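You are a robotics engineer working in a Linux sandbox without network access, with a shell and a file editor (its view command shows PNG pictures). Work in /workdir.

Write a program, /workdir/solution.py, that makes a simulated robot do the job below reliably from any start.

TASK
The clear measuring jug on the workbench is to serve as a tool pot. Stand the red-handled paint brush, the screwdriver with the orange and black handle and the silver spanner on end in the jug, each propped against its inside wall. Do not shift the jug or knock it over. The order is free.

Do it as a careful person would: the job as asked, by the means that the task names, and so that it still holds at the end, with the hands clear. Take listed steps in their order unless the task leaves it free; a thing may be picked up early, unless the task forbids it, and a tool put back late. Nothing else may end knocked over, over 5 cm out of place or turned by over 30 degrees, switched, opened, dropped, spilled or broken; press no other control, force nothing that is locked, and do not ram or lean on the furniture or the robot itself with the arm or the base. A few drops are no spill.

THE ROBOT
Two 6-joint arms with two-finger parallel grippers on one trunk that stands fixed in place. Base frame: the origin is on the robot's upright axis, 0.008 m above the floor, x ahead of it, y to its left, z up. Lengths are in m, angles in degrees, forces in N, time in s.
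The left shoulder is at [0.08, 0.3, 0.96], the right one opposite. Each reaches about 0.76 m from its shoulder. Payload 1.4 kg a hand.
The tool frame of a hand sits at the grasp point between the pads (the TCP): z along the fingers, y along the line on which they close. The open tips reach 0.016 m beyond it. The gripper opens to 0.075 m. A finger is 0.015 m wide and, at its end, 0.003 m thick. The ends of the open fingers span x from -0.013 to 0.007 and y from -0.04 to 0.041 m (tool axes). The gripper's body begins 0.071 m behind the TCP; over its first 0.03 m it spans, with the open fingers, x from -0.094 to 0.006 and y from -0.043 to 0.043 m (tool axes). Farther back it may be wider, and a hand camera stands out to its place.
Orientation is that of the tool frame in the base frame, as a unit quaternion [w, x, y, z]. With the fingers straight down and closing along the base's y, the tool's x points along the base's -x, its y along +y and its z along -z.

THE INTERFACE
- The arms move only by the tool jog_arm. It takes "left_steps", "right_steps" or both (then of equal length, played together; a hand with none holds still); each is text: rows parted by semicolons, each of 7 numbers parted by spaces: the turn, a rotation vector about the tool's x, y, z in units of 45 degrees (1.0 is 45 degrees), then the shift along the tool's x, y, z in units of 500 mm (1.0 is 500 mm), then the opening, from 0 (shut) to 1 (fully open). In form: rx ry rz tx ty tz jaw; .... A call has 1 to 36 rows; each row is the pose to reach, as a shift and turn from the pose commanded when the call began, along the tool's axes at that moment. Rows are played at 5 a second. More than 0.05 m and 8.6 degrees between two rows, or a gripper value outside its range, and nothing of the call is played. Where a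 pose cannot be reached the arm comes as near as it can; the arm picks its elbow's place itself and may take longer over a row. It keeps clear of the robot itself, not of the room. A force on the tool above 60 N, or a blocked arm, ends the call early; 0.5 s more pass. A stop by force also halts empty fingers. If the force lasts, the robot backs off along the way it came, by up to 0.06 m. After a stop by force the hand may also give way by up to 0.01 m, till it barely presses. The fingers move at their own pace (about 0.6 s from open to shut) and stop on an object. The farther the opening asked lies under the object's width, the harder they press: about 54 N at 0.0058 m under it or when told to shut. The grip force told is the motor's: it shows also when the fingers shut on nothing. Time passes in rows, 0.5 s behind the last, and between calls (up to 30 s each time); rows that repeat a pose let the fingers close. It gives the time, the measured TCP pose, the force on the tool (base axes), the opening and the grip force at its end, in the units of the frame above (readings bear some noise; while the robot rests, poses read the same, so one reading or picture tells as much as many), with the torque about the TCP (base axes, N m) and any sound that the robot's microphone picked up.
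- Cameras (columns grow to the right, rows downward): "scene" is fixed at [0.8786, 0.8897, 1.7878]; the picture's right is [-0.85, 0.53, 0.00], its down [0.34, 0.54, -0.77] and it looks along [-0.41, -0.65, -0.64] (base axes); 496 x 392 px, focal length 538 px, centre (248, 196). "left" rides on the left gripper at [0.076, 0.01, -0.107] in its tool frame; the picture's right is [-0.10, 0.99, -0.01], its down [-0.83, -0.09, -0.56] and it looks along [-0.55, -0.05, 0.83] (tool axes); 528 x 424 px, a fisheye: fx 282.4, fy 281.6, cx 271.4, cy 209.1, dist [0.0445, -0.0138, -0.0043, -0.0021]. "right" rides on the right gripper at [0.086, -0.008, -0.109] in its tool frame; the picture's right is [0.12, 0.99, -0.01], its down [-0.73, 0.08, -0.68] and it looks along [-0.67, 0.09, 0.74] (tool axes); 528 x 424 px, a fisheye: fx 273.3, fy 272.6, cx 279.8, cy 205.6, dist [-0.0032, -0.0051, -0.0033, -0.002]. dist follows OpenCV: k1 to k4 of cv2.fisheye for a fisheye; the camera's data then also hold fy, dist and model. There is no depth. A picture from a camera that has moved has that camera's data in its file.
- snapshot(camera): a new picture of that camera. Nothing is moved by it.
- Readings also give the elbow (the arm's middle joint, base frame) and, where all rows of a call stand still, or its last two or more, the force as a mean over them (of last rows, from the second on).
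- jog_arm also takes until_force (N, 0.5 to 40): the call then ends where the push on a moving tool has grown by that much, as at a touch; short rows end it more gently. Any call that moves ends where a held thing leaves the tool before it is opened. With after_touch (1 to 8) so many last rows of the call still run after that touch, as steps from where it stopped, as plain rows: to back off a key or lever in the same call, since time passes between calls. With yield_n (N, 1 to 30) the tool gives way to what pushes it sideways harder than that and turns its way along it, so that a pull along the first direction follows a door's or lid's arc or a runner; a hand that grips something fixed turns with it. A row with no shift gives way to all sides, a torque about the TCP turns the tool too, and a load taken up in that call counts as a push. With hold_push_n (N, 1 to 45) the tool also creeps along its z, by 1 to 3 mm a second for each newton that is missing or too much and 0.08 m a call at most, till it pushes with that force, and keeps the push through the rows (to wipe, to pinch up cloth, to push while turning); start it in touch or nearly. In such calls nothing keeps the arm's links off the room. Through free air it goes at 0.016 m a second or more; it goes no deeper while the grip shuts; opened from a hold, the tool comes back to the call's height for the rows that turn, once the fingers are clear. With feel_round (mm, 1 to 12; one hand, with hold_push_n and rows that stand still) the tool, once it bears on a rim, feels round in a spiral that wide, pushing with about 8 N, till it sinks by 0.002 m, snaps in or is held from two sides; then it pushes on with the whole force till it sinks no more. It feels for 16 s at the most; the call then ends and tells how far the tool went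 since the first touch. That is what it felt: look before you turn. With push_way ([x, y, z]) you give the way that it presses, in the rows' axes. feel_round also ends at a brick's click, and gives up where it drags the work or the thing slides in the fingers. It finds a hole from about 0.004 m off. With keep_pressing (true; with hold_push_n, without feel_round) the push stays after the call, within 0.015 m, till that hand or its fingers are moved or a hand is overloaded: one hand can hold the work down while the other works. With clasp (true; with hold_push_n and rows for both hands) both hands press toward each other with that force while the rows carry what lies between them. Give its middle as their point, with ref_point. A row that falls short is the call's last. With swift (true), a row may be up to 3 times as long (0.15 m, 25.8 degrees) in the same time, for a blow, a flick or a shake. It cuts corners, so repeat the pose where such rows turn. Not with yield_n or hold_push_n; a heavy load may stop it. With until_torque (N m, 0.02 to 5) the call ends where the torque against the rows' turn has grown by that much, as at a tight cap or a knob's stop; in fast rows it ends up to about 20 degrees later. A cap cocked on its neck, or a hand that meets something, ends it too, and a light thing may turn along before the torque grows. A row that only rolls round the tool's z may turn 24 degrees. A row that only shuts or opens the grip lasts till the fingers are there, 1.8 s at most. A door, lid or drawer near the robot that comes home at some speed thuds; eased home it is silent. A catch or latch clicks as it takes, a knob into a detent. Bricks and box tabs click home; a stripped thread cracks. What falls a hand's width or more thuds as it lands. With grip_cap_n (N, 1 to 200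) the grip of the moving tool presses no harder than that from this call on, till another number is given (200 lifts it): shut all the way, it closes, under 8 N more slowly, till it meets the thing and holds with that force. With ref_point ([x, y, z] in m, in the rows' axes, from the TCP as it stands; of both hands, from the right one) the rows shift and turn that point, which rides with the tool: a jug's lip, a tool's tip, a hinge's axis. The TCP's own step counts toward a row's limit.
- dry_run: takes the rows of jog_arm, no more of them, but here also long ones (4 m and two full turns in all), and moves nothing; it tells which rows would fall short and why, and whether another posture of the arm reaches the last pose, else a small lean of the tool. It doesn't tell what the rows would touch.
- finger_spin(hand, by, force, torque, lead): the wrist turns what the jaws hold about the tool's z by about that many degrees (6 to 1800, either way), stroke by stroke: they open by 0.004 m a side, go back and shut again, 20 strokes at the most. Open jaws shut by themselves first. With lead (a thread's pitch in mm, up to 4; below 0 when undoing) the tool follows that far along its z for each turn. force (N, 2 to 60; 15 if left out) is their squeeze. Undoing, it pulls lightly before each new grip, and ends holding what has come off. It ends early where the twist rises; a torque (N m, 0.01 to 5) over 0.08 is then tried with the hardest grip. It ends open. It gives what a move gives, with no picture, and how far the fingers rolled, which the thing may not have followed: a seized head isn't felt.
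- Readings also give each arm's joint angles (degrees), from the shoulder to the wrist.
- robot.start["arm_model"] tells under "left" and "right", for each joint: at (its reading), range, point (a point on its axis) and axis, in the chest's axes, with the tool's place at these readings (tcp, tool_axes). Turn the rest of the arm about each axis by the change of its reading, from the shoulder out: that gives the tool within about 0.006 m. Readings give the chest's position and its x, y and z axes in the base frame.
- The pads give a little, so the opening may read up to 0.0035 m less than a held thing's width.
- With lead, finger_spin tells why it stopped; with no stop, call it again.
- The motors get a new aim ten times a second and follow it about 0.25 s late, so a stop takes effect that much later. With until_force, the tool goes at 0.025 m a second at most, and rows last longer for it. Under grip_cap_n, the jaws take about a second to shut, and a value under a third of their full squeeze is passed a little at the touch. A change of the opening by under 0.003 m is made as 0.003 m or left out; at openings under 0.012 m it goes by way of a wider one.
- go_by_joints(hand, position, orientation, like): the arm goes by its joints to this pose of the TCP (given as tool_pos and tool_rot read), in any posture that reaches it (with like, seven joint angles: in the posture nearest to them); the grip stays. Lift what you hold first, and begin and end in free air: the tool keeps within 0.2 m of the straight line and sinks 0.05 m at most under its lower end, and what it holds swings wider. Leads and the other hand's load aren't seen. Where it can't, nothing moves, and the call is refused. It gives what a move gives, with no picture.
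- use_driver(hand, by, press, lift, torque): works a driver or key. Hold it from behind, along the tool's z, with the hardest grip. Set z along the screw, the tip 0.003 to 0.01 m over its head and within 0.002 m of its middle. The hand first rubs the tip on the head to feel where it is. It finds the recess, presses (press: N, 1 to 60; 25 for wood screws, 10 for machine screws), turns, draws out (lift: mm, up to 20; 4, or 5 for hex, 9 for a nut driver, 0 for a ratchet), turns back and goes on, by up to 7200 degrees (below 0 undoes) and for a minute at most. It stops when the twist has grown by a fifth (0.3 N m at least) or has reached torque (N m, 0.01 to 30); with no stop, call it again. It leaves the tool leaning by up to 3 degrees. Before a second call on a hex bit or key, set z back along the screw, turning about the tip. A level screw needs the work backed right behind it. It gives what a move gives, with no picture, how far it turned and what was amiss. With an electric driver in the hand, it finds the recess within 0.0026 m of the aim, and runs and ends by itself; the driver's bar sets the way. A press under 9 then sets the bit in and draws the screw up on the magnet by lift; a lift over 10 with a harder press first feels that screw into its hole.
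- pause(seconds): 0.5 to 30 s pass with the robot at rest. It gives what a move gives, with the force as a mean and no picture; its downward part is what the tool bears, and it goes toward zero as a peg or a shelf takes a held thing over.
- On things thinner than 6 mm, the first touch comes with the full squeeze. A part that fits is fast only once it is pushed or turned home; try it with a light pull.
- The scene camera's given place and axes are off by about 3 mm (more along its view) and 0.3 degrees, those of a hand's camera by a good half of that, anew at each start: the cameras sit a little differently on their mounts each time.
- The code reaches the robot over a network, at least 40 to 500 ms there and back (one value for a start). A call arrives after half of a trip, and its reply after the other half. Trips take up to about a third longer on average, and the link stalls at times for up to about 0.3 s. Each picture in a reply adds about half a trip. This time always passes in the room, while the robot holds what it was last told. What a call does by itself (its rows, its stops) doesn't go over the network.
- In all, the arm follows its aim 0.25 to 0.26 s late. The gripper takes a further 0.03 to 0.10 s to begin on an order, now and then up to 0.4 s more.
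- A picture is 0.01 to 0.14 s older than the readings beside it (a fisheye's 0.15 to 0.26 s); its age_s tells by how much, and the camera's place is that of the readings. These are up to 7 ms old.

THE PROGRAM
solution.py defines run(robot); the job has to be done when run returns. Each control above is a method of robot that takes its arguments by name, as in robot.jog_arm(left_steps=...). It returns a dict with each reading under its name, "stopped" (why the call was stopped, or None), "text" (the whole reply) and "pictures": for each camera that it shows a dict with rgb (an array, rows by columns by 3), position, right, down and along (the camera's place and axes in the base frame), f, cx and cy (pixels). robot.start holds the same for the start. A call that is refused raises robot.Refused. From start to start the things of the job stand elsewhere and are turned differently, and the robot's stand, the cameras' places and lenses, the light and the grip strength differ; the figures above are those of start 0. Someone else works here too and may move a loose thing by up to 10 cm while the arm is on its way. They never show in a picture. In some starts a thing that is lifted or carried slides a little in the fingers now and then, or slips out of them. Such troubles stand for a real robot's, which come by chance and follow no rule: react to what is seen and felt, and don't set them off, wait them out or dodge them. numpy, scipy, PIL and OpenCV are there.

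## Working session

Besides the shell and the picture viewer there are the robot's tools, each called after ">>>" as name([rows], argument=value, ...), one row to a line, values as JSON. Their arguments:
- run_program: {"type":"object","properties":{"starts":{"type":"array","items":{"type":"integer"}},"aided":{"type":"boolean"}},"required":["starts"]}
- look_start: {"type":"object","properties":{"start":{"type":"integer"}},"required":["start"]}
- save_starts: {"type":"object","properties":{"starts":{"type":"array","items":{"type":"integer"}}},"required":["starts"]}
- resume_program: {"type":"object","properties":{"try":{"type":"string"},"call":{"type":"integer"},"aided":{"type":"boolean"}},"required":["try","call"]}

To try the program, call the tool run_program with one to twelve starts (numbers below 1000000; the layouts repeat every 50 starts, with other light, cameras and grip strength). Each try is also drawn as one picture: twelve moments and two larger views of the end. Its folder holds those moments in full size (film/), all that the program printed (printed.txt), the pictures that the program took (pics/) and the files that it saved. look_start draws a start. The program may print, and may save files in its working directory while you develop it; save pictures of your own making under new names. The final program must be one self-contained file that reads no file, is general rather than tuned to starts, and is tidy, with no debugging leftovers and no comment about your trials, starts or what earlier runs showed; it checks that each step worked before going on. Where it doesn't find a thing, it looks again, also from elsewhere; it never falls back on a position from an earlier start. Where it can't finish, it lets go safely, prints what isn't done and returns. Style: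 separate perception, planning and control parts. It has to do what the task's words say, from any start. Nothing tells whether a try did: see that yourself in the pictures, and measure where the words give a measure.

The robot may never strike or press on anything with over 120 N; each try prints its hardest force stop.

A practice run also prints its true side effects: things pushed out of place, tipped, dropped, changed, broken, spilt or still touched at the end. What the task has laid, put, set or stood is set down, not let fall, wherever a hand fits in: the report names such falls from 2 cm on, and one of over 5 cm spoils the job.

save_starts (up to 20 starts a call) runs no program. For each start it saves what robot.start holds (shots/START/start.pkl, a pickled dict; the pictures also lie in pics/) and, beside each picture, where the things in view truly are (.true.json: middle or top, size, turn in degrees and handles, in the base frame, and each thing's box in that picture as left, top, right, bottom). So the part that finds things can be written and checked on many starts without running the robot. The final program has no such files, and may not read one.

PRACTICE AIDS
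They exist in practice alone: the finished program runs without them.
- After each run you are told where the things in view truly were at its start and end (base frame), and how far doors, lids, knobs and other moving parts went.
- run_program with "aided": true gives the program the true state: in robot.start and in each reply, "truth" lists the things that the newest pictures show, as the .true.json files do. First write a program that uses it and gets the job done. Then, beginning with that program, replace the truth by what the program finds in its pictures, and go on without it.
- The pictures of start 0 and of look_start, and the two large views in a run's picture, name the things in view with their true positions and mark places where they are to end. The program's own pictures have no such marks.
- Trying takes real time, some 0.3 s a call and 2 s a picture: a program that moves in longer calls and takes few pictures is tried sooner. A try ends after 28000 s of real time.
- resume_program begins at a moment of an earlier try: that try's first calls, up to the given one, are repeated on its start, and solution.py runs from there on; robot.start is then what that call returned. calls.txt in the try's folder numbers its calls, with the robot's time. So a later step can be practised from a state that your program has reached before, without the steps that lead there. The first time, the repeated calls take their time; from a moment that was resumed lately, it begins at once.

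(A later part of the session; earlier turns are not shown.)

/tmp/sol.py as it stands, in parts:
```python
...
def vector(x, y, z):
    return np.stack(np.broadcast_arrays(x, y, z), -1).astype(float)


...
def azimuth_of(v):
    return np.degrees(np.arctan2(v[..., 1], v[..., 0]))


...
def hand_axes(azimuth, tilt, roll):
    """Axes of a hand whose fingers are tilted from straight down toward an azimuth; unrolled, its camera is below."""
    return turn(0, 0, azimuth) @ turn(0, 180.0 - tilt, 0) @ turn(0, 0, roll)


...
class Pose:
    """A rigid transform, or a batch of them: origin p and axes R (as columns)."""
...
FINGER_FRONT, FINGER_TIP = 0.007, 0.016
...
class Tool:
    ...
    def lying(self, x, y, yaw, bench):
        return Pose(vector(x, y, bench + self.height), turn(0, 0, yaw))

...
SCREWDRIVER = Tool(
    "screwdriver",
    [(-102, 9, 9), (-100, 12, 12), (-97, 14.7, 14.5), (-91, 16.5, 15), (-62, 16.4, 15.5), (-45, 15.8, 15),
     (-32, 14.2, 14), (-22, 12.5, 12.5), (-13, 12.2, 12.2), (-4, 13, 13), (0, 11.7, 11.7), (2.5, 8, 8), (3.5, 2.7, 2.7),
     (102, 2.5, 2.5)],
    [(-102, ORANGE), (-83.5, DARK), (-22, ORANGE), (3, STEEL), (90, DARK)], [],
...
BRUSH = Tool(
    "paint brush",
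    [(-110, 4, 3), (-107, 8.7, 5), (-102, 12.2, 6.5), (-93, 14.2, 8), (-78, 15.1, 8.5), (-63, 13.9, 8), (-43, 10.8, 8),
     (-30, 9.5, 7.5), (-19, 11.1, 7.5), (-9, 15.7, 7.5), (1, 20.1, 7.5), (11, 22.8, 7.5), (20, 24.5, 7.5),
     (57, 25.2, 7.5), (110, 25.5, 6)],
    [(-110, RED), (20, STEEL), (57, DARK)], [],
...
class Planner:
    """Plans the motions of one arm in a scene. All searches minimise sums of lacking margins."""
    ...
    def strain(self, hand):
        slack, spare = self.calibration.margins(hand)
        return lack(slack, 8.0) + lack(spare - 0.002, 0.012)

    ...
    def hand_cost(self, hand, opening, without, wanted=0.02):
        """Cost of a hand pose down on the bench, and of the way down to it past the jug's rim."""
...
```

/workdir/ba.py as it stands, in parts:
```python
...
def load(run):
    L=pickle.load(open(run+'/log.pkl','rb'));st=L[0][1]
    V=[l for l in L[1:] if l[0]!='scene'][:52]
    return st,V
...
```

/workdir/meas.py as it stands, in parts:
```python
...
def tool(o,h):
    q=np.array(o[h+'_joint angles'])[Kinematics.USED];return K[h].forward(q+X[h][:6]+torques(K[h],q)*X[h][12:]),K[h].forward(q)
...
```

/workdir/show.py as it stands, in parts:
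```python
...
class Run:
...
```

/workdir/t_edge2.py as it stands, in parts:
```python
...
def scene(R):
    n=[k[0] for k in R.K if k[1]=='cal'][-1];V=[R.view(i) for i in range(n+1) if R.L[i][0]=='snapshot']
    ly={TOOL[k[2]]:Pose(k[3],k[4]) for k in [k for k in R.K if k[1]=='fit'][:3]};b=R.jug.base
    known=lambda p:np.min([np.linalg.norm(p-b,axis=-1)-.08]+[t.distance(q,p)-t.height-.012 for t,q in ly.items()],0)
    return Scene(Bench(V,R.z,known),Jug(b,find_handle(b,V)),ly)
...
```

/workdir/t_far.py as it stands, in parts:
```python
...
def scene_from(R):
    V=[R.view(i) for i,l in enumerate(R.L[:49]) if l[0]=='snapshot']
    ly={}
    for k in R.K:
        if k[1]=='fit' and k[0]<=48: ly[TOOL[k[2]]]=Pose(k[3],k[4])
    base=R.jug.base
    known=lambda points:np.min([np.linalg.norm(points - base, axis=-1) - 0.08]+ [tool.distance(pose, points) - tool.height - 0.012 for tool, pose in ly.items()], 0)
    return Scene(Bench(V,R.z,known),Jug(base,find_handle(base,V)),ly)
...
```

```bash
cd /workdir && cat parts/10_geometry.py parts/20_models.py parts/70_control.py
```

```text
"""Stands the screwdriver, the paint brush and the spanner in the measuring jug, each against its wall.

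Perception calibrates the arms from the hand cameras' pictures and fits shape models to the tools and the jug.
Planning searches grasps, leaning places and clear routes. Control moves the arms and checks every step.
Lengths are in metres and angles in degrees.
"""
from collections import namedtuple
from contextlib import suppress
from functools import cached_property

import cv2
import numpy as np
from scipy import ndimage
from scipy.spatial.transform import Rotation

UP = np.array([0.0, 0.0, 1.0])


# =============================================================================
# Geometry
# =============================================================================

def unit(v):
    v = np.asarray(v, float)
    return v / np.maximum(np.linalg.norm(v, axis=-1, keepdims=True), 1e-12)


def vector(x, y, z):
    return np.stack(np.broadcast_arrays(x, y, z), -1).astype(float)


def turn(x, y, z):
    """Rotation matrices of rotation vectors."""
    rotvec = np.radians(vector(x, y, z))
    return Rotation.from_rotvec(rotvec.reshape(-1, 3)).as_matrix().reshape(*rotvec.shape, 3)


def rotvec_of(matrix):
    return Rotation.from_matrix(matrix).as_rotvec(degrees=True)


def level(azimuth):
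    """Level unit vectors at azimuths."""
    return vector(np.cos(np.radians(azimuth)), np.sin(np.radians(azimuth)), 0.0)


def azimuth_of(v):
    return np.degrees(np.arctan2(v[..., 1], v[..., 0]))


def wrap(angle):
    return (angle + 180.0) % 360.0 - 180.0


def ramp(values, zero, one):
    return np.clip((values - zero) / (one - zero), 0.0, 1.0)


def hand_axes(azimuth, tilt, roll):
    """Axes of a hand whose fingers are tilted from straight down toward an azimuth; unrolled, its camera is below."""
    return turn(0, 0, azimuth) @ turn(0, 180.0 - tilt, 0) @ turn(0, 0, roll)


def climb(score, start, spread, rounds=9, count=120):
    """Maximise a function of batches of parameters by sampling ever closer round the best of them."""
    rng = np.random.default_rng(0)
    elite = np.atleast_2d(np.array(start, float))
    for shrink in np.geomspace(1.0, 0.04, rounds):
        trials = elite[rng.integers(len(elite), size=count)] + shrink * rng.normal(size=(count, len(spread))) * spread
        trials = np.vstack([elite, elite.mean(0), trials])
        values = score(trials)
        elite = trials[np.argsort(-values)[:8]]
    return elite[0], float(values.max())


class Pose:
    """A rigid transform, or a batch of them: origin p and axes R (as columns)."""

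    def __init__(self, p=(0.0, 0.0, 0.0), R=np.eye(3)):
        shape = np.broadcast_shapes(np.shape(p)[:-1], np.shape(R)[:-2])
        self.p = np.broadcast_to(np.asarray(p, float), (*shape, 3))
        self.R = np.array(np.broadcast_to(R, (*shape, 3, 3)), float)

    def __getitem__(self, index):
        return Pose(self.p[index], self.R[index])

    def __matmul__(self, other):
        return Pose(self.p + (self.R @ other.p[..., None])[..., 0], self.R @ other.R)

    def inverse(self):
        back = np.swapaxes(self.R, -1, -2)
        return Pose(-(back @ self.p[..., None])[..., 0], back)

    def apply(self, points):
        origin = self.p if min(self.p.ndim, np.ndim(points)) == 1 else self.p[..., None, :]
        return np.asarray(points) @ np.swapaxes(self.R, -1, -2) + origin

    def local(self, points):
        return (np.asarray(points) - self.p) @ self.R

    def shifted(self, by):
        return Pose(self.p + by, self.R)

    def toward(self, other, share):
        return Pose(self.p + share * (other.p - self.p), self.R @ turn(*share * rotvec_of(self.R.T @ other.R)))

    def gap(self, other):
        """Distance and angle to another pose."""
        return np.array([np.linalg.norm(other.p - self.p), np.linalg.norm(rotvec_of(self.R.T @ other.R))])


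class Kinematics:
    """One arm: a swivel, three parallel pitch joints, a side bend and a roll."""

    USED = [0, 1, 3, 4, 5, 6]
    NEUTRAL = np.array([0.0, 0.0, 90.0, 90.0, 90.0, 0.0])
    BEND_RANGE = (12.0, 168.0)  # beyond it the roll lines up with the pitch joints

    def __init__(self, model, chest):
        self.axes = unit(np.array(model["axis"])[self.USED] @ chest.R.T)
        self.points = chest.apply(np.array(model["point"])[self.USED])
        self.tool = chest @ Pose(model["tcp"], Rotation.from_matrix(np.transpose(model["tool_axes"])).as_matrix())
        self.at = np.array(model["at"])[self.USED]
        self.low, self.high = np.array(model["range"], float)[self.USED].T
        self.low[4], self.high[4] = self.BEND_RANGE
        links = self.links(self.NEUTRAL)
        self.axes = np.array([link.R @ axis for link, axis in zip(links, self.axes)])
        self.points = np.array([link.apply(point) for link, point in zip(links, self.points)])
        self.tool, self.at = links[-1] @ self.tool, self.NEUTRAL
        self.wrist = np.array([*self.points[5, :2], self.points[4, 2]])

    def links(self, q):
        poses, pose = [], Pose()
        crosses = np.cross(np.eye(3), self.axes[:, None])
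        angles = np.moveaxis(np.radians(q - self.at), -1, 0)[..., None, None]
        for cross, point, angle in zip(crosses, self.points, angles):
            R = np.eye(3) + np.sin(angle) * cross + (1.0 - np.cos(angle)) * (cross @ cross)
            pose = pose @ Pose(point - R @ point, R)
            poses.append(pose)
        return poses

    def forward(self, q):
        return self.links(q)[-1] @ self.tool

    def solve(self, pose):
        """Elbow-up joint angles for a hand pose, and the length by which the arm could still stretch."""
        move = pose @ self.tool.inverse()
        wrist = move.apply(self.wrist) - self.points[0]
        swivel = azimuth_of(wrist)
        M = turn(0, 0, -swivel) @ move.R
        pitch = np.degrees(np.arctan2(M[..., 0, 2], M[..., 2, 2]))
        bend = np.degrees(np.arcsin(np.clip(-M[..., 1, 2], -1, 1)))
        roll = np.degrees(np.arctan2(M[..., 1, 0], M[..., 1, 1]))
        reach = (self.points[0] + vector(np.hypot(wrist[..., 0], wrist[..., 1]), 0.0, wrist[..., 2])
                 + turn(0, pitch, 0) @ (self.points[3] - self.wrist) - self.points[1])
        (a, slope_a), (b, slope_b), (c, slope_c) = (
            (np.hypot(v[..., 0], v[..., 2]), np.degrees(np.arctan2(v[..., 0], v[..., 2])))
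            for v in (self.points[2] - self.points[1], self.points[3] - self.points[2], reach))
        lift = slope_c - np.degrees(np.arccos(np.clip((a * a + c * c - b * b) / (2 * a * c), -1, 1))) - slope_a
        fold = slope_c + np.degrees(np.arccos(np.clip((b * b + c * c - a * a) / (2 * b * c), -1, 1))) - slope_b - lift
        signs = np.sign([self.axes[0, 2], *self.axes[1:4, 1], self.axes[4, 0], self.axes[5, 2]])
        return self.NEUTRAL + signs * np.stack([swivel, lift, fold, pitch - lift - fold, bend, roll], -1), a + b - c

    def inverse(self, pose):
        return self.solve(pose)[0]


# =============================================================================
# Shapes of the hand, the tools and the jug
# =============================================================================

FULL_OPENING = 0.075
FINGER_SECTIONS = np.array([  # hand z, back edge in hand x, thickness
    [0.016, -0.006, 0.003], [0.0, -0.020, 0.004], [-0.020, -0.040, 0.009],
    [-0.040, -0.066, 0.019], [-0.052, -0.094, 0.024], [-0.072, -0.094, 0.024]])
FINGER_FRONT, FINGER_TIP = 0.007, 0.016
PADS = np.array([0.0, 0.0, 0.008])  # about where the fingers press on a tool
ARM_PLATE = np.array([0.20, 0.92])  # the plate that bears the arms lies behind this x and below this z
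RED, ORANGE, DARK, STEEL = range(4)


def hand_balls(opening, mount):
    """Balls (x, y, z, radius) that fill the fingers, the gripper's body and the camera."""
    balls = []
    for z in (0.013, 0.005, -0.005, -0.016, -0.028, -0.042, -0.058):
        back, thick = (np.interp(-z, -FINGER_SECTIONS[:, 0], FINGER_SECTIONS[:, k]) for k in (1, 2))
        radius = max(thick / 2, 0.003)
        for x in np.linspace(FINGER_FRONT - radius, back + radius, 2 + int(-back / 0.022)):
            balls += [(x, side * (opening + thick) / 2, z, radius) for side in (-1, 1)]
    balls += [(x, y, -0.081, 0.013) for x in np.linspace(-0.083, -0.005, 4) for y in (-0.033, 0.0, 0.033)]
    balls += [(-0.044, 0.0, z, 0.032) for z in (-0.11, -0.14, -0.17)]
    balls += [(-0.078, 0.0, -0.1, 0.022), (0.01, 0.0, -0.124, 0.008), (0.04, 0.0, -0.124, 0.008)]
    return np.array(balls + [(*mount.apply([0.0, 0.0, -0.012]), 0.02)])


class Tool:
    """A tool's shape. Its x runs from the head (held) to the foot, y across its width, z through its thickness."""

    def __init__(self, name, profile, bands, holes, hold, waist, balance, squint, sector, toe=0.0):
        self.name = name
        self.profile = 0.001 * np.array(profile, float).T  # place along the tool, half width, half thickness
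        self.hold, self.waist = hold, waist  # where it is held to be stood up, and the stretch for shifting it
        self.balance = balance  # its centre of mass
        self.squint = squint  # how far the fingers may lean across it in a grasp
        self.sector = sector  # the side of the jug that is kept for it
        self.toe = toe  # how far to the side of its middle line it bears on the floor
        self.head, self.foot = self.profile[0, [0, -1]]
        self.height = self.profile[2].max()
        self.flat = self.profile[1].max() > 2.0 * self.height
        self.stations = np.arange(self.head - 0.0075, self.foot + 0.009, 0.003)
        self.width, self.thickness = self.section(self.stations)
        self.solid = (self.stations > self.head) & (self.stations < self.foot)
        starts, hues = np.transpose(bands)
        self.hues = hues.astype(int)[np.maximum(np.searchsorted(0.001 * starts, self.stations) - 1, 0)]
        places = np.linspace(self.head + self.profile[2, 0], self.foot - self.profile[2, -1], 22)
        self.balls = np.unique([(s, side * (w - h), 0.0, h) for s, w, h in zip(places, *self.section(places))
                                for side in ((-1, 0, 1) if self.flat else (0,))], axis=0)
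        self.strokes = self._trace(0.001 * starts[1:], holes)

    def _trace(self, seams, holes):
        """Short strokes along the outline, the seams and the holes; their ends are stations and shares of the width."""
        lengths = np.r_[0.0, np.cumsum(np.hypot(*np.diff(self.profile[:2]) * [[1.0], [2.5]]))]
        stations = np.interp(np.linspace(0.0, lengths[-1], 50), lengths, self.profile[0])
        lines = [np.c_[stations, np.full(50, side)] for side in (-1.0, 1.0)]
        for station in (self.head, *seams, self.foot):
            shares = np.linspace(-0.8, 0.8, 2 + min(int(self.section(station)[0] / 0.0015), 10))
            lines.append(np.c_[np.full_like(shares, station), shares])
        for station, radius, span in holes:
            rim = 0.001 * (vector(station, 0.0, 0.0) - radius * level(np.linspace(-span / 2, span / 2, span // 18 + 1)))
            lines.append(np.c_[rim[:, 0], rim[:, 1] / self.section(rim[:, 0])[0]])
        return np.concatenate([np.stack([line[:-1], line[1:]], 1) for line in lines])

    def outline(self, poses, eye):
        """For a batch of poses: the ends of the strokes in the room, on the side that faces an eye."""
        station, share = self.strokes.reshape(-1, 2).T
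        width, thick = self.section(station)
        sight = np.einsum("ni,nij->nj", eye - poses.p, poses.R)
        angle = np.arctan2(sight[:, 2:] / thick, sight[:, 1:2] / width) + np.arcsin(share)
        return poses.apply(vector(station, width * np.cos(angle), thick * np.sin(angle))).reshape(len(angle), -1, 2, 3)

    def section(self, station):
        """Half width and half thickness at places along the tool."""
        return np.interp(station, *self.profile[[0, 1]]), np.interp(station, *self.profile[[0, 2]])

    def foot_at(self, pose):
        return pose.apply([self.foot, 0.0, 0.0])

    def distance(self, pose, points):
        s, y, z = np.moveaxis(pose.local(points), -1, 0)
        width, thick = self.section(s)
        beside = np.sqrt(np.maximum(np.abs(y) - width + thick, 0.0) ** 2 + z * z) - thick
        beyond = np.maximum(np.maximum(s - self.foot, self.head - s), 0.0)
        return np.where(beyond > 0.0, np.sqrt(np.maximum(beside, 0.0) ** 2 + beyond ** 2), beside)

    def lying(self, x, y, yaw, bench):
        return Pose(vector(x, y, bench + self.height), turn(0, 0, yaw))

    def standing(self, foot, rise, facing):
        """The pose with its foot at a point, its head in a direction from there, and its top face to an azimuth."""
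        rise = unit(rise)
        across = unit(np.cross(rise, level(facing)))
        return Pose(foot + self.foot * rise, np.stack(np.broadcast_arrays(-rise, across, np.cross(across, rise)), -1))


SCREWDRIVER = Tool(
    "screwdriver",
    [(-102, 9, 9), (-100, 12, 12), (-97, 14.7, 14.5), (-91, 16.5, 15), (-62, 16.4, 15.5), (-45, 15.8, 15),
     (-32, 14.2, 14), (-22, 12.5, 12.5), (-13, 12.2, 12.2), (-4, 13, 13), (0, 11.7, 11.7), (2.5, 8, 8), (3.5, 2.7, 2.7),
     (102, 2.5, 2.5)],
    [(-102, ORANGE), (-83.5, DARK), (-22, ORANGE), (3, STEEL), (90, DARK)], [],
    hold=-0.074, waist=(-0.075, -0.008), balance=-0.045, squint=20.0, sector=5.0)
BRUSH = Tool(
    "paint brush",
    [(-110, 4, 3), (-107, 8.7, 5), (-102, 12.2, 6.5), (-93, 14.2, 8), (-78, 15.1, 8.5), (-63, 13.9, 8), (-43, 10.8, 8),
     (-30, 9.5, 7.5), (-19, 11.1, 7.5), (-9, 15.7, 7.5), (1, 20.1, 7.5), (11, 22.8, 7.5), (20, 24.5, 7.5),
     (57, 25.2, 7.5), (110, 25.5, 6)],
    [(-110, RED), (20, STEEL), (57, DARK)], [],
    hold=-0.078, waist=(-0.08, -0.032), balance=0.010, squint=10.0, sector=-90.0)
SPANNER = Tool(
    "spanner",
    [(-86.5, 3.3, 4.5), (-84, 7.5, 4.5), (-80.5, 10, 4.5), (-76.5, 10.7, 4.5), (-72, 9.5, 4.5), (-67, 6.8, 3),
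     (-50, 5.8, 2.5), (-10, 6.1, 2.5), (48, 7.7, 2.5), (61, 9.7, 3), (66, 13.3, 3), (73, 15, 3), (80, 13.3, 3),
     (86, 8, 3)],
    [(-86.5, STEEL)], [(-76.3, 7.2, 360), (74.7, 6.5, 180)],
    hold=-0.073, waist=(-0.045, 0.045), balance=0.003, squint=6.0, sector=115.0, toe=-0.0035)
TOOLS = (SCREWDRIVER, BRUSH, SPANNER)


class Jug:
    """A tapering pot with a handle and, opposite, a spout; base is the middle of its underside."""

    HEIGHT, FLOOR, WALL = 0.145, 0.006, 0.003
    HANDLE = np.array([(0.064, 0.135), (0.074, 0.135), (0.084, 0.133), (0.093, 0.127)]
                      + [(0.096, z) for z in np.arange(0.116, 0.03, -0.01)])  # radius and height along it

    def __init__(self, base, handle=None):
        self.base = np.array(base, float)
        self.floor, self.mouth = self.base + self.FLOOR * UP, self.base + self.HEIGHT * UP
        self.handle = handle  # azimuth of the handle; None stands for anywhere

    @staticmethod
    def radius(height):
        """Outer radius at a height above the base."""
        return 0.0485 + 0.07 * height

    def distance(self, points):
        """Distance from the wall, the handle and the spout."""
        x, y, z = np.moveaxis(Pose(self.base, turn(0, 0, self.handle or 0.0)).local(points), -1, 0)
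        r = np.sqrt(x * x + y * y)
        low = np.minimum(z, self.HEIGHT - self.WALL / 2)
        wall = np.sqrt((r - self.radius(low) + self.WALL / 2) ** 2 + (z - low) ** 2) - self.WALL / 2
        if self.handle is None:
            x, y = r, 0.0
        handle = np.sqrt((x - np.clip(x, 0.068, 0.092)) ** 2 + y * y + np.maximum(z - 0.129, 0.0) ** 2) - 0.011
        spout = np.sqrt((x + 0.064) ** 2 + y * y + (z - 0.137) ** 2) - 0.009
        return np.minimum(wall, np.minimum(handle, spout))


# =============================================================================
# Control: the arms
# =============================================================================

class Setback(Exception):
    """A step did not work."""


class Arm:
    """Moves one arm through true poses, keeps track of what it was told, and takes its camera's pictures."""

    BRISK, STEADY, GENTLE = (0.04, 7.5), (0.022, 5.0), (0.008, 2.0)  # the longest shift and turn in one row

    def __init__(self, robot, side):
        start = robot.start
        self.robot, self.side = robot, side
        self._read(start)
        self.aim, self.jaw = self.reading, self.opening
        chest = Pose(start["chest position"], np.transpose(start["chest axes"]))
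        self.kinematics = Kinematics(start["arm_model"][side], chest)
        mount = self.reading.inverse() @ camera_pose(start["pictures"][side])
        self.calibration = Calibration(self.kinematics, self.reading, mount)
        self.wood = np.zeros(3, np.float32)

    def _read(self, reply):
        w, *xyz = reply[f"{self.side}_tool_rot"]
        self.reading = Pose(reply[f"{self.side}_tool_pos"], Rotation.from_quat([*xyz, w]).as_matrix())
        self.opening = reply[f"{self.side}_grip_width"]

    @property
    def pose(self):
        return self.calibration.true_pose(self.reading)

    @property
    def command(self):
        return self.calibration.true_pose(self.aim)

    def look(self):
        view = View(self.robot.snapshot(camera=self.side)["pictures"][self.side], self.calibration, self.opening)
        view.colour -= self.wood
        return view

    def _play(self, aims, **options):
        for first in range(0, len(aims), 36):
            batch = aims[first:first + 36]
            steps = [self.aim.inverse() @ aim for aim in batch]
            jaw = np.clip(self.jaw / FULL_OPENING, 0.0, 1.0)
            rows = [" ".join(f"{v:.6f}" for v in (*rotvec_of(step.R) / 45.0, *step.p / 0.5, jaw)) for step in steps]
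            try:
                reply = self.robot.jog_arm(**{f"{self.side}_steps": ";".join(rows)}, **options)
            except self.robot.Refused as refusal:
                raise Setback(f"a move was refused ({refusal})") from None
            self._read(reply)
            note(self.side, len(batch), self.pose.p, "lag", (1000 * (batch[-1].p - self.reading.p)).round(1), "F", reply[self.side + "_ft_force"], "w", self.opening, reply["stopped"] or "", *[v for k, v in reply.items() if "reach" in k or "sound" in k])
            self.aim = batch[-1]
            if reply["stopped"] or any("out of reach" in key for key in reply):
                self._stay(reply)
                raise Setback(f"the {self.side} arm was stopped ({reply['stopped'] or 'out of reach'})")

    def _stay(self, reply):
        """Make the present pose the commanded one, after a move that ended early."""
        self.aim = self.reading
        with suppress(self.robot.Refused):
            self._read(self.robot.go_by_joints(
                hand=self.side, position=reply[f"{self.side}_tool_pos"], orientation=reply[f"{self.side}_tool_rot"],
                like=reply[f"{self.side}_joint angles"]))

    def follow(self, poses, pace, **options):
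        """Go through poses at an even pace."""
        marks = [self.aim] + [self.calibration.reading_for(self.calibration.attainable(pose)) for pose in poses]
        rows = np.cumsum([0.0] + [np.max(a.gap(b) / pace) + 1e-6 for a, b in zip(marks, marks[1:])])
        places = np.interp(np.linspace(0.0, rows[-1], int(rows[-1]) + 2)[1:-1], rows, np.arange(len(rows)))
        self._play([marks[int(k)].toward(marks[int(k) + 1], k % 1.0) for k in places] + 2 * marks[-1:], **options)

    def swing(self, goal):
        """Go to a pose with all joints turning evenly."""
        k = self.kinematics
        self.follow(k.forward(np.linspace(k.inverse(self.pose), k.inverse(goal), 13)[1:]), self.BRISK)

    def settle(self, goal, within=0.002):
        """Add what is missing to the command, since the soft joints come to rest short of it."""
        for _ in range(4):
            if np.all(self.pose.gap(goal) < (within, 400.0 * within)):
                return
            aim, pose = self.command, self.pose
            self.follow([aim.toward(Pose(aim.p + goal.p - pose.p, goal.R @ pose.R.T @ aim.R), 0.85)], self.GENTLE)

    def touch_down(self, goal, lead):
        """Sink in small steps till the hand stops and the command lies lead below it, or more if it stops early."""
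        self.settle(goal.shifted(0.010 * UP))
        heights = []
        for step in [0.005] + 14 * [0.003]:
            self._play([self.aim.shifted(-step * UP)])
            heights.append(self.pose.p[2] - goal.p[2])
            stalled = len(heights) > 3 and abs(heights[-3] - heights[-1]) < 0.0015
            if stalled and self.reading.p[2] - self.aim.p[2] > lead + np.clip(heights[-1] - 0.003, 0.0, 0.012):
                self._play([self.aim.shifted(0.003 * UP)])
                break
            if heights[-1] < -0.014:
                break
        note("touch", (1000 * np.array(heights)).round(1), "off", (1000 * goal.local(self.pose.p)).round(1))

    def set_jaw(self, opening):
        self.jaw = opening
        self._play(3 * [self.aim])
```

```bash
cd /workdir && cat t_far.py t_far2.py t_cov.py; grep -nE 'plan|rake|SETBACK|stand' runs/030_start46/notes.txt | head -40
```

```text
from show import *
import inspect
def scene_from(R):
    V=[R.view(i) for i,l in enumerate(R.L[:49]) if l[0]=='snapshot']
    ly={}
    for k in R.K:
        if k[1]=='fit' and k[0]<=48: ly[TOOL[k[2]]]=Pose(k[3],k[4])
    base=R.jug.base
    known=lambda points:np.min([np.linalg.norm(points - base, axis=-1) - 0.08]+ [tool.distance(pose, points) - tool.height - 0.012 for tool, pose in ly.items()], 0)
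    return Scene(Bench(V,R.z,known),Jug(base,find_handle(base,V)),ly)
if __name__=='__main__':
    R=Run('runs/026_start43');sc=scene_from(R);tool=SPANNER
    self=Planner(R.C['left'],sc);pose=sc.lying[tool];opening=self.opening_for(tool, np.linspace(*tool.waist)).max()
    print('edge',[(x,round(float(sc.bench.inside(np.array([x,.3,0]))),3)) for x in (.45,.5,.55,.6)])
    for st in (0,.02,.045):
        print(st,[(t,round(float(self.grip_cost(pose@grip_pose(tool,st,t,0.),opening,tool)),2)) for t in range(-60,-25,5)])
    c,p=self.plan_shift(tool);print(c,p.goal.p,azimuth_of(p.goal.R[:,0]),p.grip.p,p.grip.R[:,2])
    print(self.grip_cost(pose@p.grip,opening,tool),self.hand_cost(p.goal@p.grip,opening,tool),self.bed_cost(tool,p.goal))
    sc.lying[tool]=p.goal;print(self.plan_take(tool)[0])
    B=sc.bench;im=np.dstack([(B._room<0)*200,(B._inside>0)*70,(B._inside>0)*70]).astype(np.uint8)
    def draw(pts,col):
        for p in pts: cv2.circle(im,tuple(((p[:2]-B.low)/.0025).round().astype(int)[::-1].tolist()),1,col,-1)
    draw(sc.jug.base+.058*level(np.arange(0,360,10.)),(255,255,255));draw(pose.apply(tool.balls[:,:3]),(255,255,0));draw(p.goal.apply(tool.balls[:,:3]),(0,255,0))
    mont([im[::-1,::-1].copy()],'pics/c.png',1,1.)
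from t_far import *
R=Run('runs/026_start43');sc=scene_from(R);tool=SPANNER;pl=Planner(R.C['left'],sc);p0=sc.lying[tool]
sol.DEBUG=True;sol.note=print
for p in (p0,tool.lying(.712,.237,17,R.z),tool.lying(.722,.228,-72,R.z),tool.lying(.714,.2,110,R.z)):
    sc.lying[tool]=p;print('==',p.p,azimuth_of(p.R[:,0]))
    for f in (pl.plan_shift,pl.plan_gather,pl.plan_rake):
        c,q=f(tool);print(f.__name__,round(c,2))
    print([round(float(pl.hand_cost((p@q.grip).shifted(s*q.pull),.07,tool)),2) for s in (0,.4,.7,1)],[round(float(pl.strain((p@q.grip).shifted(s*q.pull))),2) for s in (0,.4,.7,1)],pl.kinematics.inverse(p@q.grip))
# coverage of choose() over bench distances and tool poses
from show import *
from multiprocessing import Pool
import collections
R=Run('runs/026_start43');C=R.C;del R
class FB:
    def __init__(s,z,x0): s.height=z;s.x0=x0
    def inside(s,p): return p[...,0]-s.x0
    def room(s,p): return np.ones(p.shape[:-1])
A=collections.namedtuple('A','side')
def one(a):
    edge,ti,n=a;tool=TOOLS[ti];rng=np.random.default_rng(n+1000*ti+int(edge*1e5));z=rng.uniform(.848,.868)
    for c in C.values(): c.adopt(np.eye(16)[3]*rng.normal()*2)
    sg=1 if tool is SPANNER else -1
    while True:
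        jug=Jug([edge+rng.uniform(.06,.16),rng.uniform(-.1,.13),z],rng.uniform(0,360))
        p=tool.lying(edge+rng.uniform(.04,.21),sg*rng.uniform(.13,.35),rng.uniform(0,360),z);P=p.apply(tool.balls[:,:3])
        if P[:,0].min()>edge and (jug.distance(P)-tool.balls[:,3]).min()>.04 and np.hypot(*(P-jug.base)[:,:2].T).min()>.05: break
    job=Job.__new__(Job);job.arms=[A(h) for h in HANDS];job.scene=sc=Scene(FB(z,edge),jug,{tool:p});job.planners={a:Planner(C[a.side],sc) for a in job.arms}
    out=[]
    for k in range(6):
        log=[];sol.note=lambda *a:log.append(a) if a[0]=='plan' else None
        try: arm,pl=job.choose(tool)
        except Setback: out.append('FAIL %s'%[float(l[3]) for l in log if l[3]<9]);break
        c=[float(l[3]) for l in log if l[1]==arm.side and l[2]==type(pl).__name__]
        out.append('%s %s'%(type(pl).__name__,c))
        if isinstance(pl,Take): break
        sc.lying[tool]=pl.goal if isinstance(pl,Shift) else sc.lying[tool].shifted(pl.pull*(1-.014/np.linalg.norm(pl.pull)))
        out[-1]+='>(%.3f,%d)'%(sc.lying[tool].p[0],azimuth_of(sc.lying[tool].R[:,0]))
    else: out.append('FAIL loop')
    return a,'%.3f %s %s yaw %d %s'%(edge,tool.name[:2],p.p[:2],azimuth_of(p.R[:,0]),' '.join(out)),'FAIL' in out[-1],len(out)
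if __name__=='__main__':
    T=collections.defaultdict(list)
    for a,txt,bad,n in Pool(2).map(one,[(e,t,n) for e in eval(sys.argv[1]) for t in range(3) for n in range(int(sys.argv[2]))],3):
        T[a[:2]].append((bad,n))
        if len(sys.argv)>3 and (bad or sys.argv[3]=='all'): print(txt)
    for k,v in T.items(): print(k,'fails %d/%d steps %.1f'%(sum(b for b,n in v),len(v),np.mean([n for b,n in v])))
37:[50] plan right Take 0.0
48:[57] plan right Take 0.03
69:[74] stand screwdriver [  -0.003    0.006    0.001   -0.019   -0.184   -0.161  -55.599 -145.297] [0. 0. 0. 0. 0. 0. 0. 0.] [0.   0.   0.   0.   0.02 0.25 0.   0.  ]
102:[101] standing screwdriver [ -0.009   0.042   0.011  -0.038 358.902  -0.   ] [0.68 0.7  0.68 0.12 0.43]
105:[102] plan left Take 30.13
106:[102] plan right Take 165.33
107:[102] plan left Shift 14.86
108:[102] plan right Shift 20.37
109:[102] plan left Shift 14.23
110:[102] plan right Shift 19.6
111:[102] rake 0.0 [ 0.004  0.002 55.261  0.205] -13.59 0.0
112:[102] rake -90.0 [ 0.01   0.039 60.952  0.207] -5.09 0.0
113:[102] rake 90.0 [ 0.01   0.014 69.419  0.205] -8.21 0.0
114:[102] plan left Rake 5.09
115:[102] rake 0.0 [ 0.019  0.006 59.164  0.205] -16.02 0.0
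116:[102] rake -90.0 [ 0.015  0.011 75.028  0.205] -7.85 0.0
117:[102] rake 90.0 [ 0.012  0.021 60.485  0.145] -5.67 0.0
118:[102] plan right Rake 5.67
119:[102] SETBACK paint brush no hand can get at it
122:[103] plan left Take 30.13
123:[103] plan right Take 165.33
124:[103] plan left Shift 14.86
125:[103] plan right Shift 20.37
126:[103] plan left Shift 14.23
127:[103] plan right Shift 19.6
128:[103] rake 0.0 [ 0.004  0.002 55.261  0.205] -13.59 0.0
129:[103] rake -90.0 [ 0.01   0.039 60.952  0.207] -5.09 0.0
130:[103] rake 90.0 [ 0.01   0.014 69.419  0.205] -8.21 0.0
131:[103] plan left Rake 5.09
132:[103] rake 0.0 [ 0.019  0.006 59.164  0.205] -16.02 0.0
133:[103] rake -90.0 [ 0.015  0.011 75.028  0.205] -7.85 0.0
134:[103] rake 90.0 [ 0.012  0.021 60.485  0.145] -5.67 0.0
135:[103] plan right Rake 5.67
136:[103] SETBACK paint brush no hand can get at it
139:[104] plan left Take 30.13
140:[104] plan right Take 165.33
141:[104] plan left Shift 14.86
142:[104] plan right Shift 20.37
143:[104] plan left Shift 14.23
144:[104] plan right Shift 19.6
```

>>> look_start(start=46)

```text
time: 0.0
left_tool_pos: [0.3968, 0.2998, 0.8847]
left_tool_rot: [0.0, 0.004, 1.0, 0.004]
left_ft_force: [-0.6, 0.3, -0.3]
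left_moment: [-0.02, -0.02, 0.0]
left_grip_width: 0.075
left_grip_force: 0.1
left_joint angles: [0.3, 26.7, 0.0, 93.3, 60.0, 90.5, -0.2]
left_elbow: [0.1992, 0.299, 1.1961]
right_tool_pos: [0.3969, -0.2967, 0.8843]
right_tool_rot: [0.0, -0.004, 1.0, 0.004]
right_ft_force: [0.3, 0.4, 1.1]
right_moment: [0.02, 0.01, -0.01]
right_grip_width: 0.075
right_grip_force: 0.2
right_joint angles: [0.3, 26.8, 0.0, 93.4, 59.9, 89.5, -0.2]
right_elbow: [0.1989, -0.2989, 1.1959]
chest position: [-0.0002, 0.0001, 0.9599]
chest axes: [[1.0, 0.0, 0.0], [0.0, 1.0, 0.0], [0.0, 0.0, 1.0]]
pictures: runs/031_start46/pics/000_scene.png, runs/031_start46/pics/000_right.png, runs/031_start46/pics/000_left.png
```

View /workdir/runs/031_start46/pics/000_scene.png

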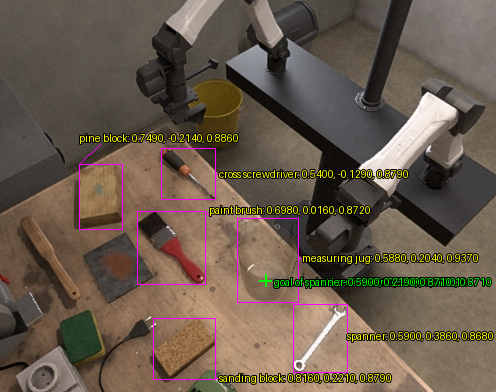

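```bash
cd /workdir && cat show.py | head -80; ls shots | tr '\n' ' '; cat runs/031_start46/pics/000_scene.json | head -50
```

```text
# show.py run calls [scale]: overlays of kept fits on their pictures
from off import *
class Run:
    def __init__(s,run):
        s.run=run;s.L=L=pickle.load(open(run+'/log.pkl','rb'));s.K=pickle.load(open(run+'/kept.pkl','rb'));s.C=cals(L[0][2])
        k=[k for k in s.K if k[1]=='cal'][-1];s.z=k[2];s.W=dict(zip(HANDS,k[4]))
        for c,v in zip(s.C.values(),k[3]):
            c.adopt(np.r_[v,0,0,0][:16])
            if len(v)==13: c.shift=np.zeros(3)
        s.jug=Jug([k for k in s.K if k[1]=='jug'][-1][2])
    def view(s,i):
        c=s.L[i][1]['camera'];last=[o for n,_,o in s.L[:i] if n!='snapshot'][-1]
        v=View(s.L[i][2]['pictures'][c],s.C[c],last[c+'_grip_width']);v.colour-=s.W[c];v.call=i;v.side=c;return v
    def truth(s,i,name):
        for t in s.L[i][2].get('truth',[]):
            if t['name']==NAME.get(name,name): return t
TOOL={t.name:t for t in TOOLS}
def big(v): return cv2.resize(v.rgb,None,fx=2,fy=2,interpolation=cv2.INTER_CUBIC)
def dots(im,v,P,c=(0,255,255),r=2):
    for p in v.project(P).reshape(-1,2): cv2.circle(im,tuple((p*2+.5).round().astype(int).tolist()),r,c,-1)
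def overlay(v,tool,pose,text='',im=None,jug=None):
    im=big(v) if im is None else im
    if tool: dots(im,v,tool.outline(pose[None],v.pose.p)[0,::2].mean(1))
    if jug:
        for h in (0,.145): dots(im,v,jug.base+h*UP+Jug.radius(h)*level(np.arange(0,360,15.)),(0,255,0))
    cv2.putText(im,text,(10,40),0,1.3,(255,255,0),2);return im
if __name__=='__main__':
    R=Run(glob.glob('runs/'+sys.argv[1])[-1]);ims=[];calls=eval(sys.argv[2]);done=set()
    for c in calls:
        for k in R.K:
            if k[1]=='fit' and k[0]==c and len(k[6])<5:
                for i in k[6]: ims.append(overlay(R.view(i),TOOL[k[2]],Pose(k[3],k[4]),'%d %s %.2f'%(i,k[2],k[5]),jug=R.jug));done.add(c)
        if c not in done and R.L[c][0]=='snapshot': ims.append(overlay(R.view(c),None,None,str(c),jug=R.jug))
    mont(ims,'pics/a.png',4,float(sys.argv[3]) if len(sys.argv)>3 else .45)
0 1 10 11 12 13 14 15 16 17 18 19 2 20 21 22 23 24 25 26 27 28 29 3 30 31 32 33 34 35 36 37 38 39 4 5 6 7 8 9 {"position": [0.8902, 0.4982, 1.7763], "right": [-0.7458, 0.6661, 0.0], "down": [0.5438, 0.6089, -0.5775], "along": [-0.3847, -0.4307, -0.8164], "f": 436.7, "cx": 248.0, "cy": 196.0, "age_s": 0.086}
```

```bash
cd /workdir && cat > t_far3.py <<'E'
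from t_far import *
R=Run('runs/030_start46');sc=scene_from(R);tool=BRUSH;del sc.lying[SCREWDRIVER]
pickle.dump((sc.bench,sc.jug.base,sc.jug.handle,{t.name:(p.p,p.R) for t,p in sc.lying.items()}),open('sc46.pkl','wb')) if 0 else None
pose=sc.lying[tool];opening=.07
print(pose.p,azimuth_of(pose.R[:,0]))
for side in HANDS:
  self=Planner(R.C[side],sc)
  away = 90.0 * np.sign(pose.R[:, 1] @ (pose.p - self.pivot))
  def grip(x, roll):
    tip = [0.0, -np.sign(roll) * (opening / 2 + 0.003), FINGER_TIP]
    spot = vector(x[..., 0], np.sign(away) * x[..., 1], -tool.height)
    return Pose(spot, hand_axes(away+x[...,3], x[..., 2], roll)) @ Pose(np.negative(tip))
  for roll in (-90.,90.):
    for slant in (0,-self.side*25):
      for b in (.04,.055,.07):
        o=[]
        for t in (45,50,55,60,65,70):
            h=pose@grip(np.array([.01,b,t,slant]),roll)
            o.append('%5.2f/%5.2f/%5.2f'%(self.strain(h),self.hand_cost(h,opening,tool,.008),self.hand_cost(h,opening,None,.008)))
        print(side,roll,slant,b,*o)
E
python t_far3.py
python - <<'E'
import json,glob
import numpy as np
rows=[]
for s in range(40):
    t=json.load(open(glob.glob(f'/workdir/shots/{s}/pics/*scene.true.json')[0]))
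    t=t if isinstance(t,list) else t.get('things',t)
    d={x['name']:x for x in t}
    g=lambda n:[round(v,2) for v in (d[n].get('middle') or d[n].get('top'))[:2]] if n in d else None
    print(s,*[g(n) for n in d if any(k in n for k in ('jug','paint brush','screwdriver','spanner'))],end=' | ' if s%2==0 else '\n')
print([n for n in d if any(k in n for k in ('jug','paint brush','screwdriver','spanner'))])
E
```

```text
[0.696 0.02  0.868] -89.91024791154007
left -90.0 0 0.04 27.85/27.97/29.21 13.72/13.73/19.05  4.96/ 5.12/ 9.42  0.78/ 1.29/ 3.88  0.00/ 0.78/ 4.58  0.00/ 0.80/ 7.00
left -90.0 0 0.055 40.90/41.24/42.34 23.26/23.38/27.53 11.20/11.67/16.44  4.02/ 5.02/ 7.76  0.66/ 2.19/ 6.27  0.00/ 1.46/ 8.40
left -90.0 0 0.07 56.54/57.17/58.02 35.37/35.72/40.65 20.01/20.92/25.01  9.83/11.45/14.63  3.79/ 6.09/10.47  0.87/ 3.31/ 9.93
left -90.0 -25.0 0.04 36.71/38.57/38.63 19.48/20.92/25.55  8.32/11.17/16.03  2.24/ 8.15/10.91  0.07/ 9.00/13.07  0.00/ 7.19/14.13
left -90.0 -25.0 0.055 52.18/54.18/54.41 31.17/32.67/37.38 16.49/19.73/24.49  7.16/13.53/16.91  2.10/13.37/17.32  0.17/11.30/17.92
left -90.0 -25.0 0.07 70.42/72.50/73.06 45.64/47.37/53.27 27.47/31.10/35.71 14.91/21.73/25.28  6.96/18.68/23.15  2.55/16.31/22.15
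left 90.0 0 0.04 75.48/78.26/78.26 51.60/53.52/53.52 33.23/34.53/35.50 19.89/20.81/24.91 10.91/11.67/16.50  5.35/ 6.18/12.07
left 90.0 0 0.055 94.78/97.74/97.74 67.70/69.41/69.41 46.35/47.44/48.53 30.31/31.08/36.18 18.92/19.61/24.99 11.27/12.10/18.36
left 90.0 0 0.07 116.47/120.28/120.28 86.15/88.52/88.52 61.78/63.14/64.24 43.03/43.81/49.41 29.20/29.84/35.77 19.47/20.28/27.72
left 90.0 -25.0 0.04 33.67/33.67/33.93 17.24/17.25/22.16  6.81/ 6.84/11.45  1.47/ 1.57/ 5.69  0.00/ 0.31/ 5.26  0.00/ 0.65/ 6.15
left 90.0 -25.0 0.055 47.59/47.61/47.83 27.58/27.61/31.46 13.79/13.85/18.92  5.40/ 5.54/10.23  1.20/ 1.57/ 5.41  0.00/ 0.70/ 7.33
left 90.0 -25.0 0.07 64.02/64.08/64.37 40.43/40.49/43.77 23.29/23.41/27.69 11.83/12.12/16.07  4.90/ 5.56/ 9.89  1.37/ 2.50/ 9.12
right -90.0 0 0.04 94.04/94.17/94.17 67.35/67.50/67.50 46.25/46.45/47.17 30.26/30.56/33.88 18.78/19.24/24.00 11.06/11.79/17.54
right -90.0 0 0.055 115.15/115.34/115.34 85.32/85.52/85.52 61.28/61.54/62.25 42.62/42.97/45.95 28.74/29.25/35.11 18.95/19.71/26.27
right -90.0 0 0.07 138.60/138.86/138.86 105.59/105.86/105.86 78.60/78.92/80.04 57.23/57.63/61.47 40.93/41.49/46.97 29.05/29.86/36.78
right -90.0 25.0 0.04 45.00/45.01/45.92 25.62/25.64/29.84 12.42/12.47/17.74  4.48/ 4.61/ 9.25  0.75/ 1.06/ 5.11  0.00/ 0.65/ 7.27
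right -90.0 25.0 0.055 60.69/60.73/61.98 37.79/37.84/42.65 21.28/21.36/25.82 10.30/10.47/15.72  3.85/ 4.19/ 8.32  0.80/ 1.45/ 8.07
right -90.0 25.0 0.07 78.86/78.94/80.09 52.42/52.51/58.40 32.59/32.72/37.56 18.57/18.79/23.27  9.40/ 9.78/14.45  4.00/ 4.68/11.52
right 90.0 0 0.04 37.44/37.45/38.85 20.79/20.81/25.39  9.58/ 9.62/14.56  3.05/ 3.16/ 7.51  0.29/ 0.60/ 4.44  0.00/ 0.65/ 7.27
right 90.0 0 0.055 52.19/52.22/53.84 32.09/32.13/36.61 17.64/17.72/22.43  8.14/ 8.30/11.81  2.72/ 3.04/ 7.04  0.38/ 1.03/ 7.65
right 90.0 0 0.07 69.49/69.55/70.94 45.91/46.00/51.59 28.21/28.36/33.00 15.73/15.94/20.19  7.64/ 8.02/12.59  3.00/ 3.70/10.47
right 90.0 25.0 0.04 45.85/45.87/47.52 26.28/26.31/30.43 12.89/12.94/18.28  4.77/ 4.90/ 9.59  0.87/ 1.18/ 5.02  0.00/ 0.65/ 7.27
right 90.0 25.0 0.055 62.81/62.86/64.97 39.50/39.56/44.51 22.59/22.68/27.02 11.24/11.41/16.55  4.44/ 4.78/ 8.99  1.08/ 1.73/ 8.35
right 90.0 25.0 0.07 82.51/82.60/85.15 55.46/55.56/61.31 35.04/35.18/40.20 20.46/20.69/25.22 10.77/11.17/15.95  4.92/ 5.61/12.53Traceback (most recent call last):
  File "<stdin>", line 9, in <module>
  File "<stdin>", line 8, in <lambda>
TypeError: 'NoneType' object is not subscriptable
```

```bash
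cd /workdir && head -c 700 shots/0/pics/*scene.true.json; cat ed.py; cat build.sh; cat devwrap.py | head -60
```

```text
{"time_s": 0.0, "things": [{"name": "paint brush", "centre": [0.533, -0.199, 0.86], "size": [0.22, 0.051, 0.017], "yaw": -105.0, "tilt": 0, "foot_top_z": [0.851, 0.868], "handles": [[0.55, -0.137, 0.859]], "box": [127, 172, 153, 228]}, {"name": "measuring jug", "centre": [0.491, 0.026, 0.924], "size": [0.173, 0.12, 0.145], "yaw": -90.0, "tilt": 0, "foot_top_z": [0.851, 0.996], "handles": [[0.492, -0.055, 0.931]], "box": [168, 186, 221, 264]}, {"name": "cross screwdriver", "centre": [0.434, -0.258, 0.867], "size": [0.204, 0.034, 0.031], "yaw": 83.0, "tilt": 0, "foot_top_z": [0.851, 0.882], "handles": [[0.427, -0.314, 0.866]], "box": [151, 151, 178, 197]}, {"name": "spanner", "centre": [0.47, def sub(f,a,b):
    f='/workdir/parts/'+f if '/' not in f else f
    s=open(f).read();assert s.count(a)==1,(f,a,s.count(a));open(f,'w').write(s.replace(a,b))
def between(f,a,b,new):
    f='/workdir/parts/'+f if '/' not in f else f
    s=open(f).read();assert s.count(a)==1,(f,a,s.count(a));i=s.index(a);j=s.index(b,i+1) if b else len(s);open(f,'w').write(s[:i]+new+s[j:])
#!/bin/bash
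# build.sh [final | main.py]
cd /workdir
if [ "$1" = final ]; then cat parts/*.py | python -c "
import sys,re
t=''.join(l for l in sys.stdin if not re.match(r'\s*(note|keep)\(',l))
t=t.replace('''    pose, value = max(fits, key=lambda fit: fit[1])
    return pose, value
''','''    return max(fits, key=lambda fit: fit[1])
''')
sys.stdout.write(t)" > solution.py
else cat parts/*.py $1 devwrap.py > solution.py; fi
python -m py_compile solution.py && wc -l solution.py


_run = run


def run(robot):
    import pickle, time, io, contextlib, traceback
    log = [("start", {}, robot.start)]

    class Recorder:
        start, Refused = robot.start, robot.Refused

        def __getattr__(self, name):
            def call(**kw):
                out = getattr(robot, name)(**kw)
                log.append((name, kw, out))
                return out
            return call
    notes = open("notes.txt", "w")
    np.set_printoptions(precision=4, suppress=True, linewidth=200)
    globals()["note"] = lambda *a: print("[%d]" % (len(log) - 1), *a, file=notes, flush=True)
    kept = []
    globals()["keep"] = lambda *a: kept.append((len(log) - 1, *a))
    _look = Arm.look

    def look(self):
        view = _look(self)
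        view.call = self.call = len(log) - 1
        return view
    Arm.look = look
    t = time.process_time()
    try:
        _run(Recorder())
    finally:
        note("cpu", time.process_time() - t)
        pickle.dump(log, open("log.pkl", "wb"))
        pickle.dump(kept, open("kept.pkl", "wb"))
```

```bash
cd /workdir && python - <<'E'
import json,glob
for s in range(40):
    d={x['name']:x for x in json.load(open(glob.glob(f'/workdir/shots/{s}/pics/*scene.true.json')[0]))['things']}
    print('%2d'%s,*['%s(%.2f,%5.2f)'%(n[0],*d[n]['centre'][:2]) if n in d else '-' for n in ('measuring jug','paint brush','cross screwdriver','spanner')],end=' | ' if s%2==0 else '\n')
E
```

```text
 0 m(0.49, 0.03) p(0.53,-0.20) c(0.43,-0.26) s(0.47, 0.28) |  1 m(0.49, 0.11) p(0.59,-0.16) c(0.46,-0.26) s(0.53, 0.28)
 2 m(0.42, 0.07) p(0.55,-0.23) c(0.42,-0.17) s(0.44, 0.24) |  3 m(0.64, 0.04) p(0.68,-0.22) c(0.54,-0.18) s(0.56, 0.24)
 4 m(0.47,-0.01) p(0.47,-0.32) c(0.38,-0.22) s(0.48, 0.22) |  5 m(0.46,-0.04) p(0.54,-0.34) c(0.46,-0.27) s(0.50, 0.14)
 6 m(0.52, 0.06) p(0.59,-0.28) c(0.46,-0.21) s(0.51, 0.25) |  7 m(0.44, 0.02) p(0.48,-0.32) c(0.34,-0.30) s(0.41, 0.23)
 8 m(0.44,-0.02) p(0.50,-0.36) c(0.39,-0.22) s(0.50, 0.18) |  9 m(0.50, 0.01) p(0.49,-0.23) c(0.34,-0.19) s(0.48, 0.24)
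10 m(0.49, 0.04) p(0.55,-0.24) c(0.43,-0.14) s(0.45, 0.32) | 11 m(0.50, 0.02) p(0.47,-0.30) c(0.41,-0.24) s(0.50, 0.22)
12 m(0.47, 0.02) p(0.49,-0.21) c(0.34,-0.23) s(0.47, 0.28) | 13 m(0.47, 0.06) p(0.57,-0.23) c(0.43,-0.26) s(0.45, 0.33)
14 m(0.53, 0.08) p(0.49,-0.20) c(0.37,-0.20) s(0.56, 0.24) | 15 m(0.45, 0.09) p(0.51,-0.25) c(0.38,-0.26) s(0.52, 0.25)
16 m(0.47, 0.04) p(0.57,-0.29) c(0.46,-0.17) s(0.48, 0.23) | 17 m(0.46, 0.01) p(0.54,-0.22) c(0.46,-0.22) s(0.51, 0.19)
18 m(0.52, 0.05) p(0.53,-0.14) c(0.40,-0.27) s(0.51, 0.20) | 19 m(0.51, 0.08) p(0.56,-0.15) c(0.45,-0.22) s(0.50, 0.30)
20 m(0.46, 0.06) p(0.52,-0.15) c(0.39,-0.26) s(0.43, 0.26) | 21 m(0.54, 0.12) p(0.66,-0.18) c(0.54,-0.23) s(0.66, 0.28)
22 m(0.56, 0.10) p(0.59,-0.14) c(0.49,-0.26) s(0.57, 0.33) | 23 m(0.57,-0.03) p(0.52,-0.36) c(0.46,-0.20) s(0.51, 0.16)
24 m(0.44, 0.07) p(0.60,-0.24) c(0.40,-0.25) s(0.50, 0.28) | 25 m(0.48, 0.09) p(0.57,-0.26) c(0.41,-0.19) s(0.44, 0.27)
26 m(0.50, 0.14) p(0.61,-0.12) c(0.47,-0.17) s(0.51, 0.45) | 27 m(0.62, 0.00) p(0.64,-0.27) c(0.55,-0.19) s(0.64, 0.23)
28 m(0.53, 0.06) p(0.60,-0.24) c(0.48,-0.15) s(0.47, 0.26) | 29 m(0.59, 0.00) p(0.61,-0.25) c(0.48,-0.22) s(0.56, 0.22)
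30 m(0.48, 0.09) p(0.58,-0.12) c(0.42,-0.16) s(0.51, 0.26) | 31 m(0.57, 0.01) p(0.58,-0.26) c(0.47,-0.27) s(0.52, 0.27)
32 m(0.43, 0.02) p(0.51,-0.21) c(0.41,-0.27) s(0.41, 0.20) | 33 m(0.48, 0.02) p(0.54,-0.26) c(0.42,-0.23) s(0.45, 0.25)
34 m(0.51,-0.01) p(0.57,-0.22) c(0.47,-0.28) s(0.50, 0.16) | 35 m(0.54, 0.06) p(0.57,-0.18) c(0.46,-0.14) s(0.50, 0.26)
36 m(0.54,-0.12) p(0.56,-0.40) c(0.40,-0.41) s(0.58, 0.13) | 37 m(0.52, 0.04) p(0.49,-0.22) c(0.39,-0.17) s(0.54, 0.26)
38 m(0.47, 0.07) p(0.50,-0.24) c(0.40,-0.18) s(0.52, 0.25) | 39 m(0.57, 0.05) p(0.67,-0.16) c(0.53,-0.24) s(0.49, 0.28)
```

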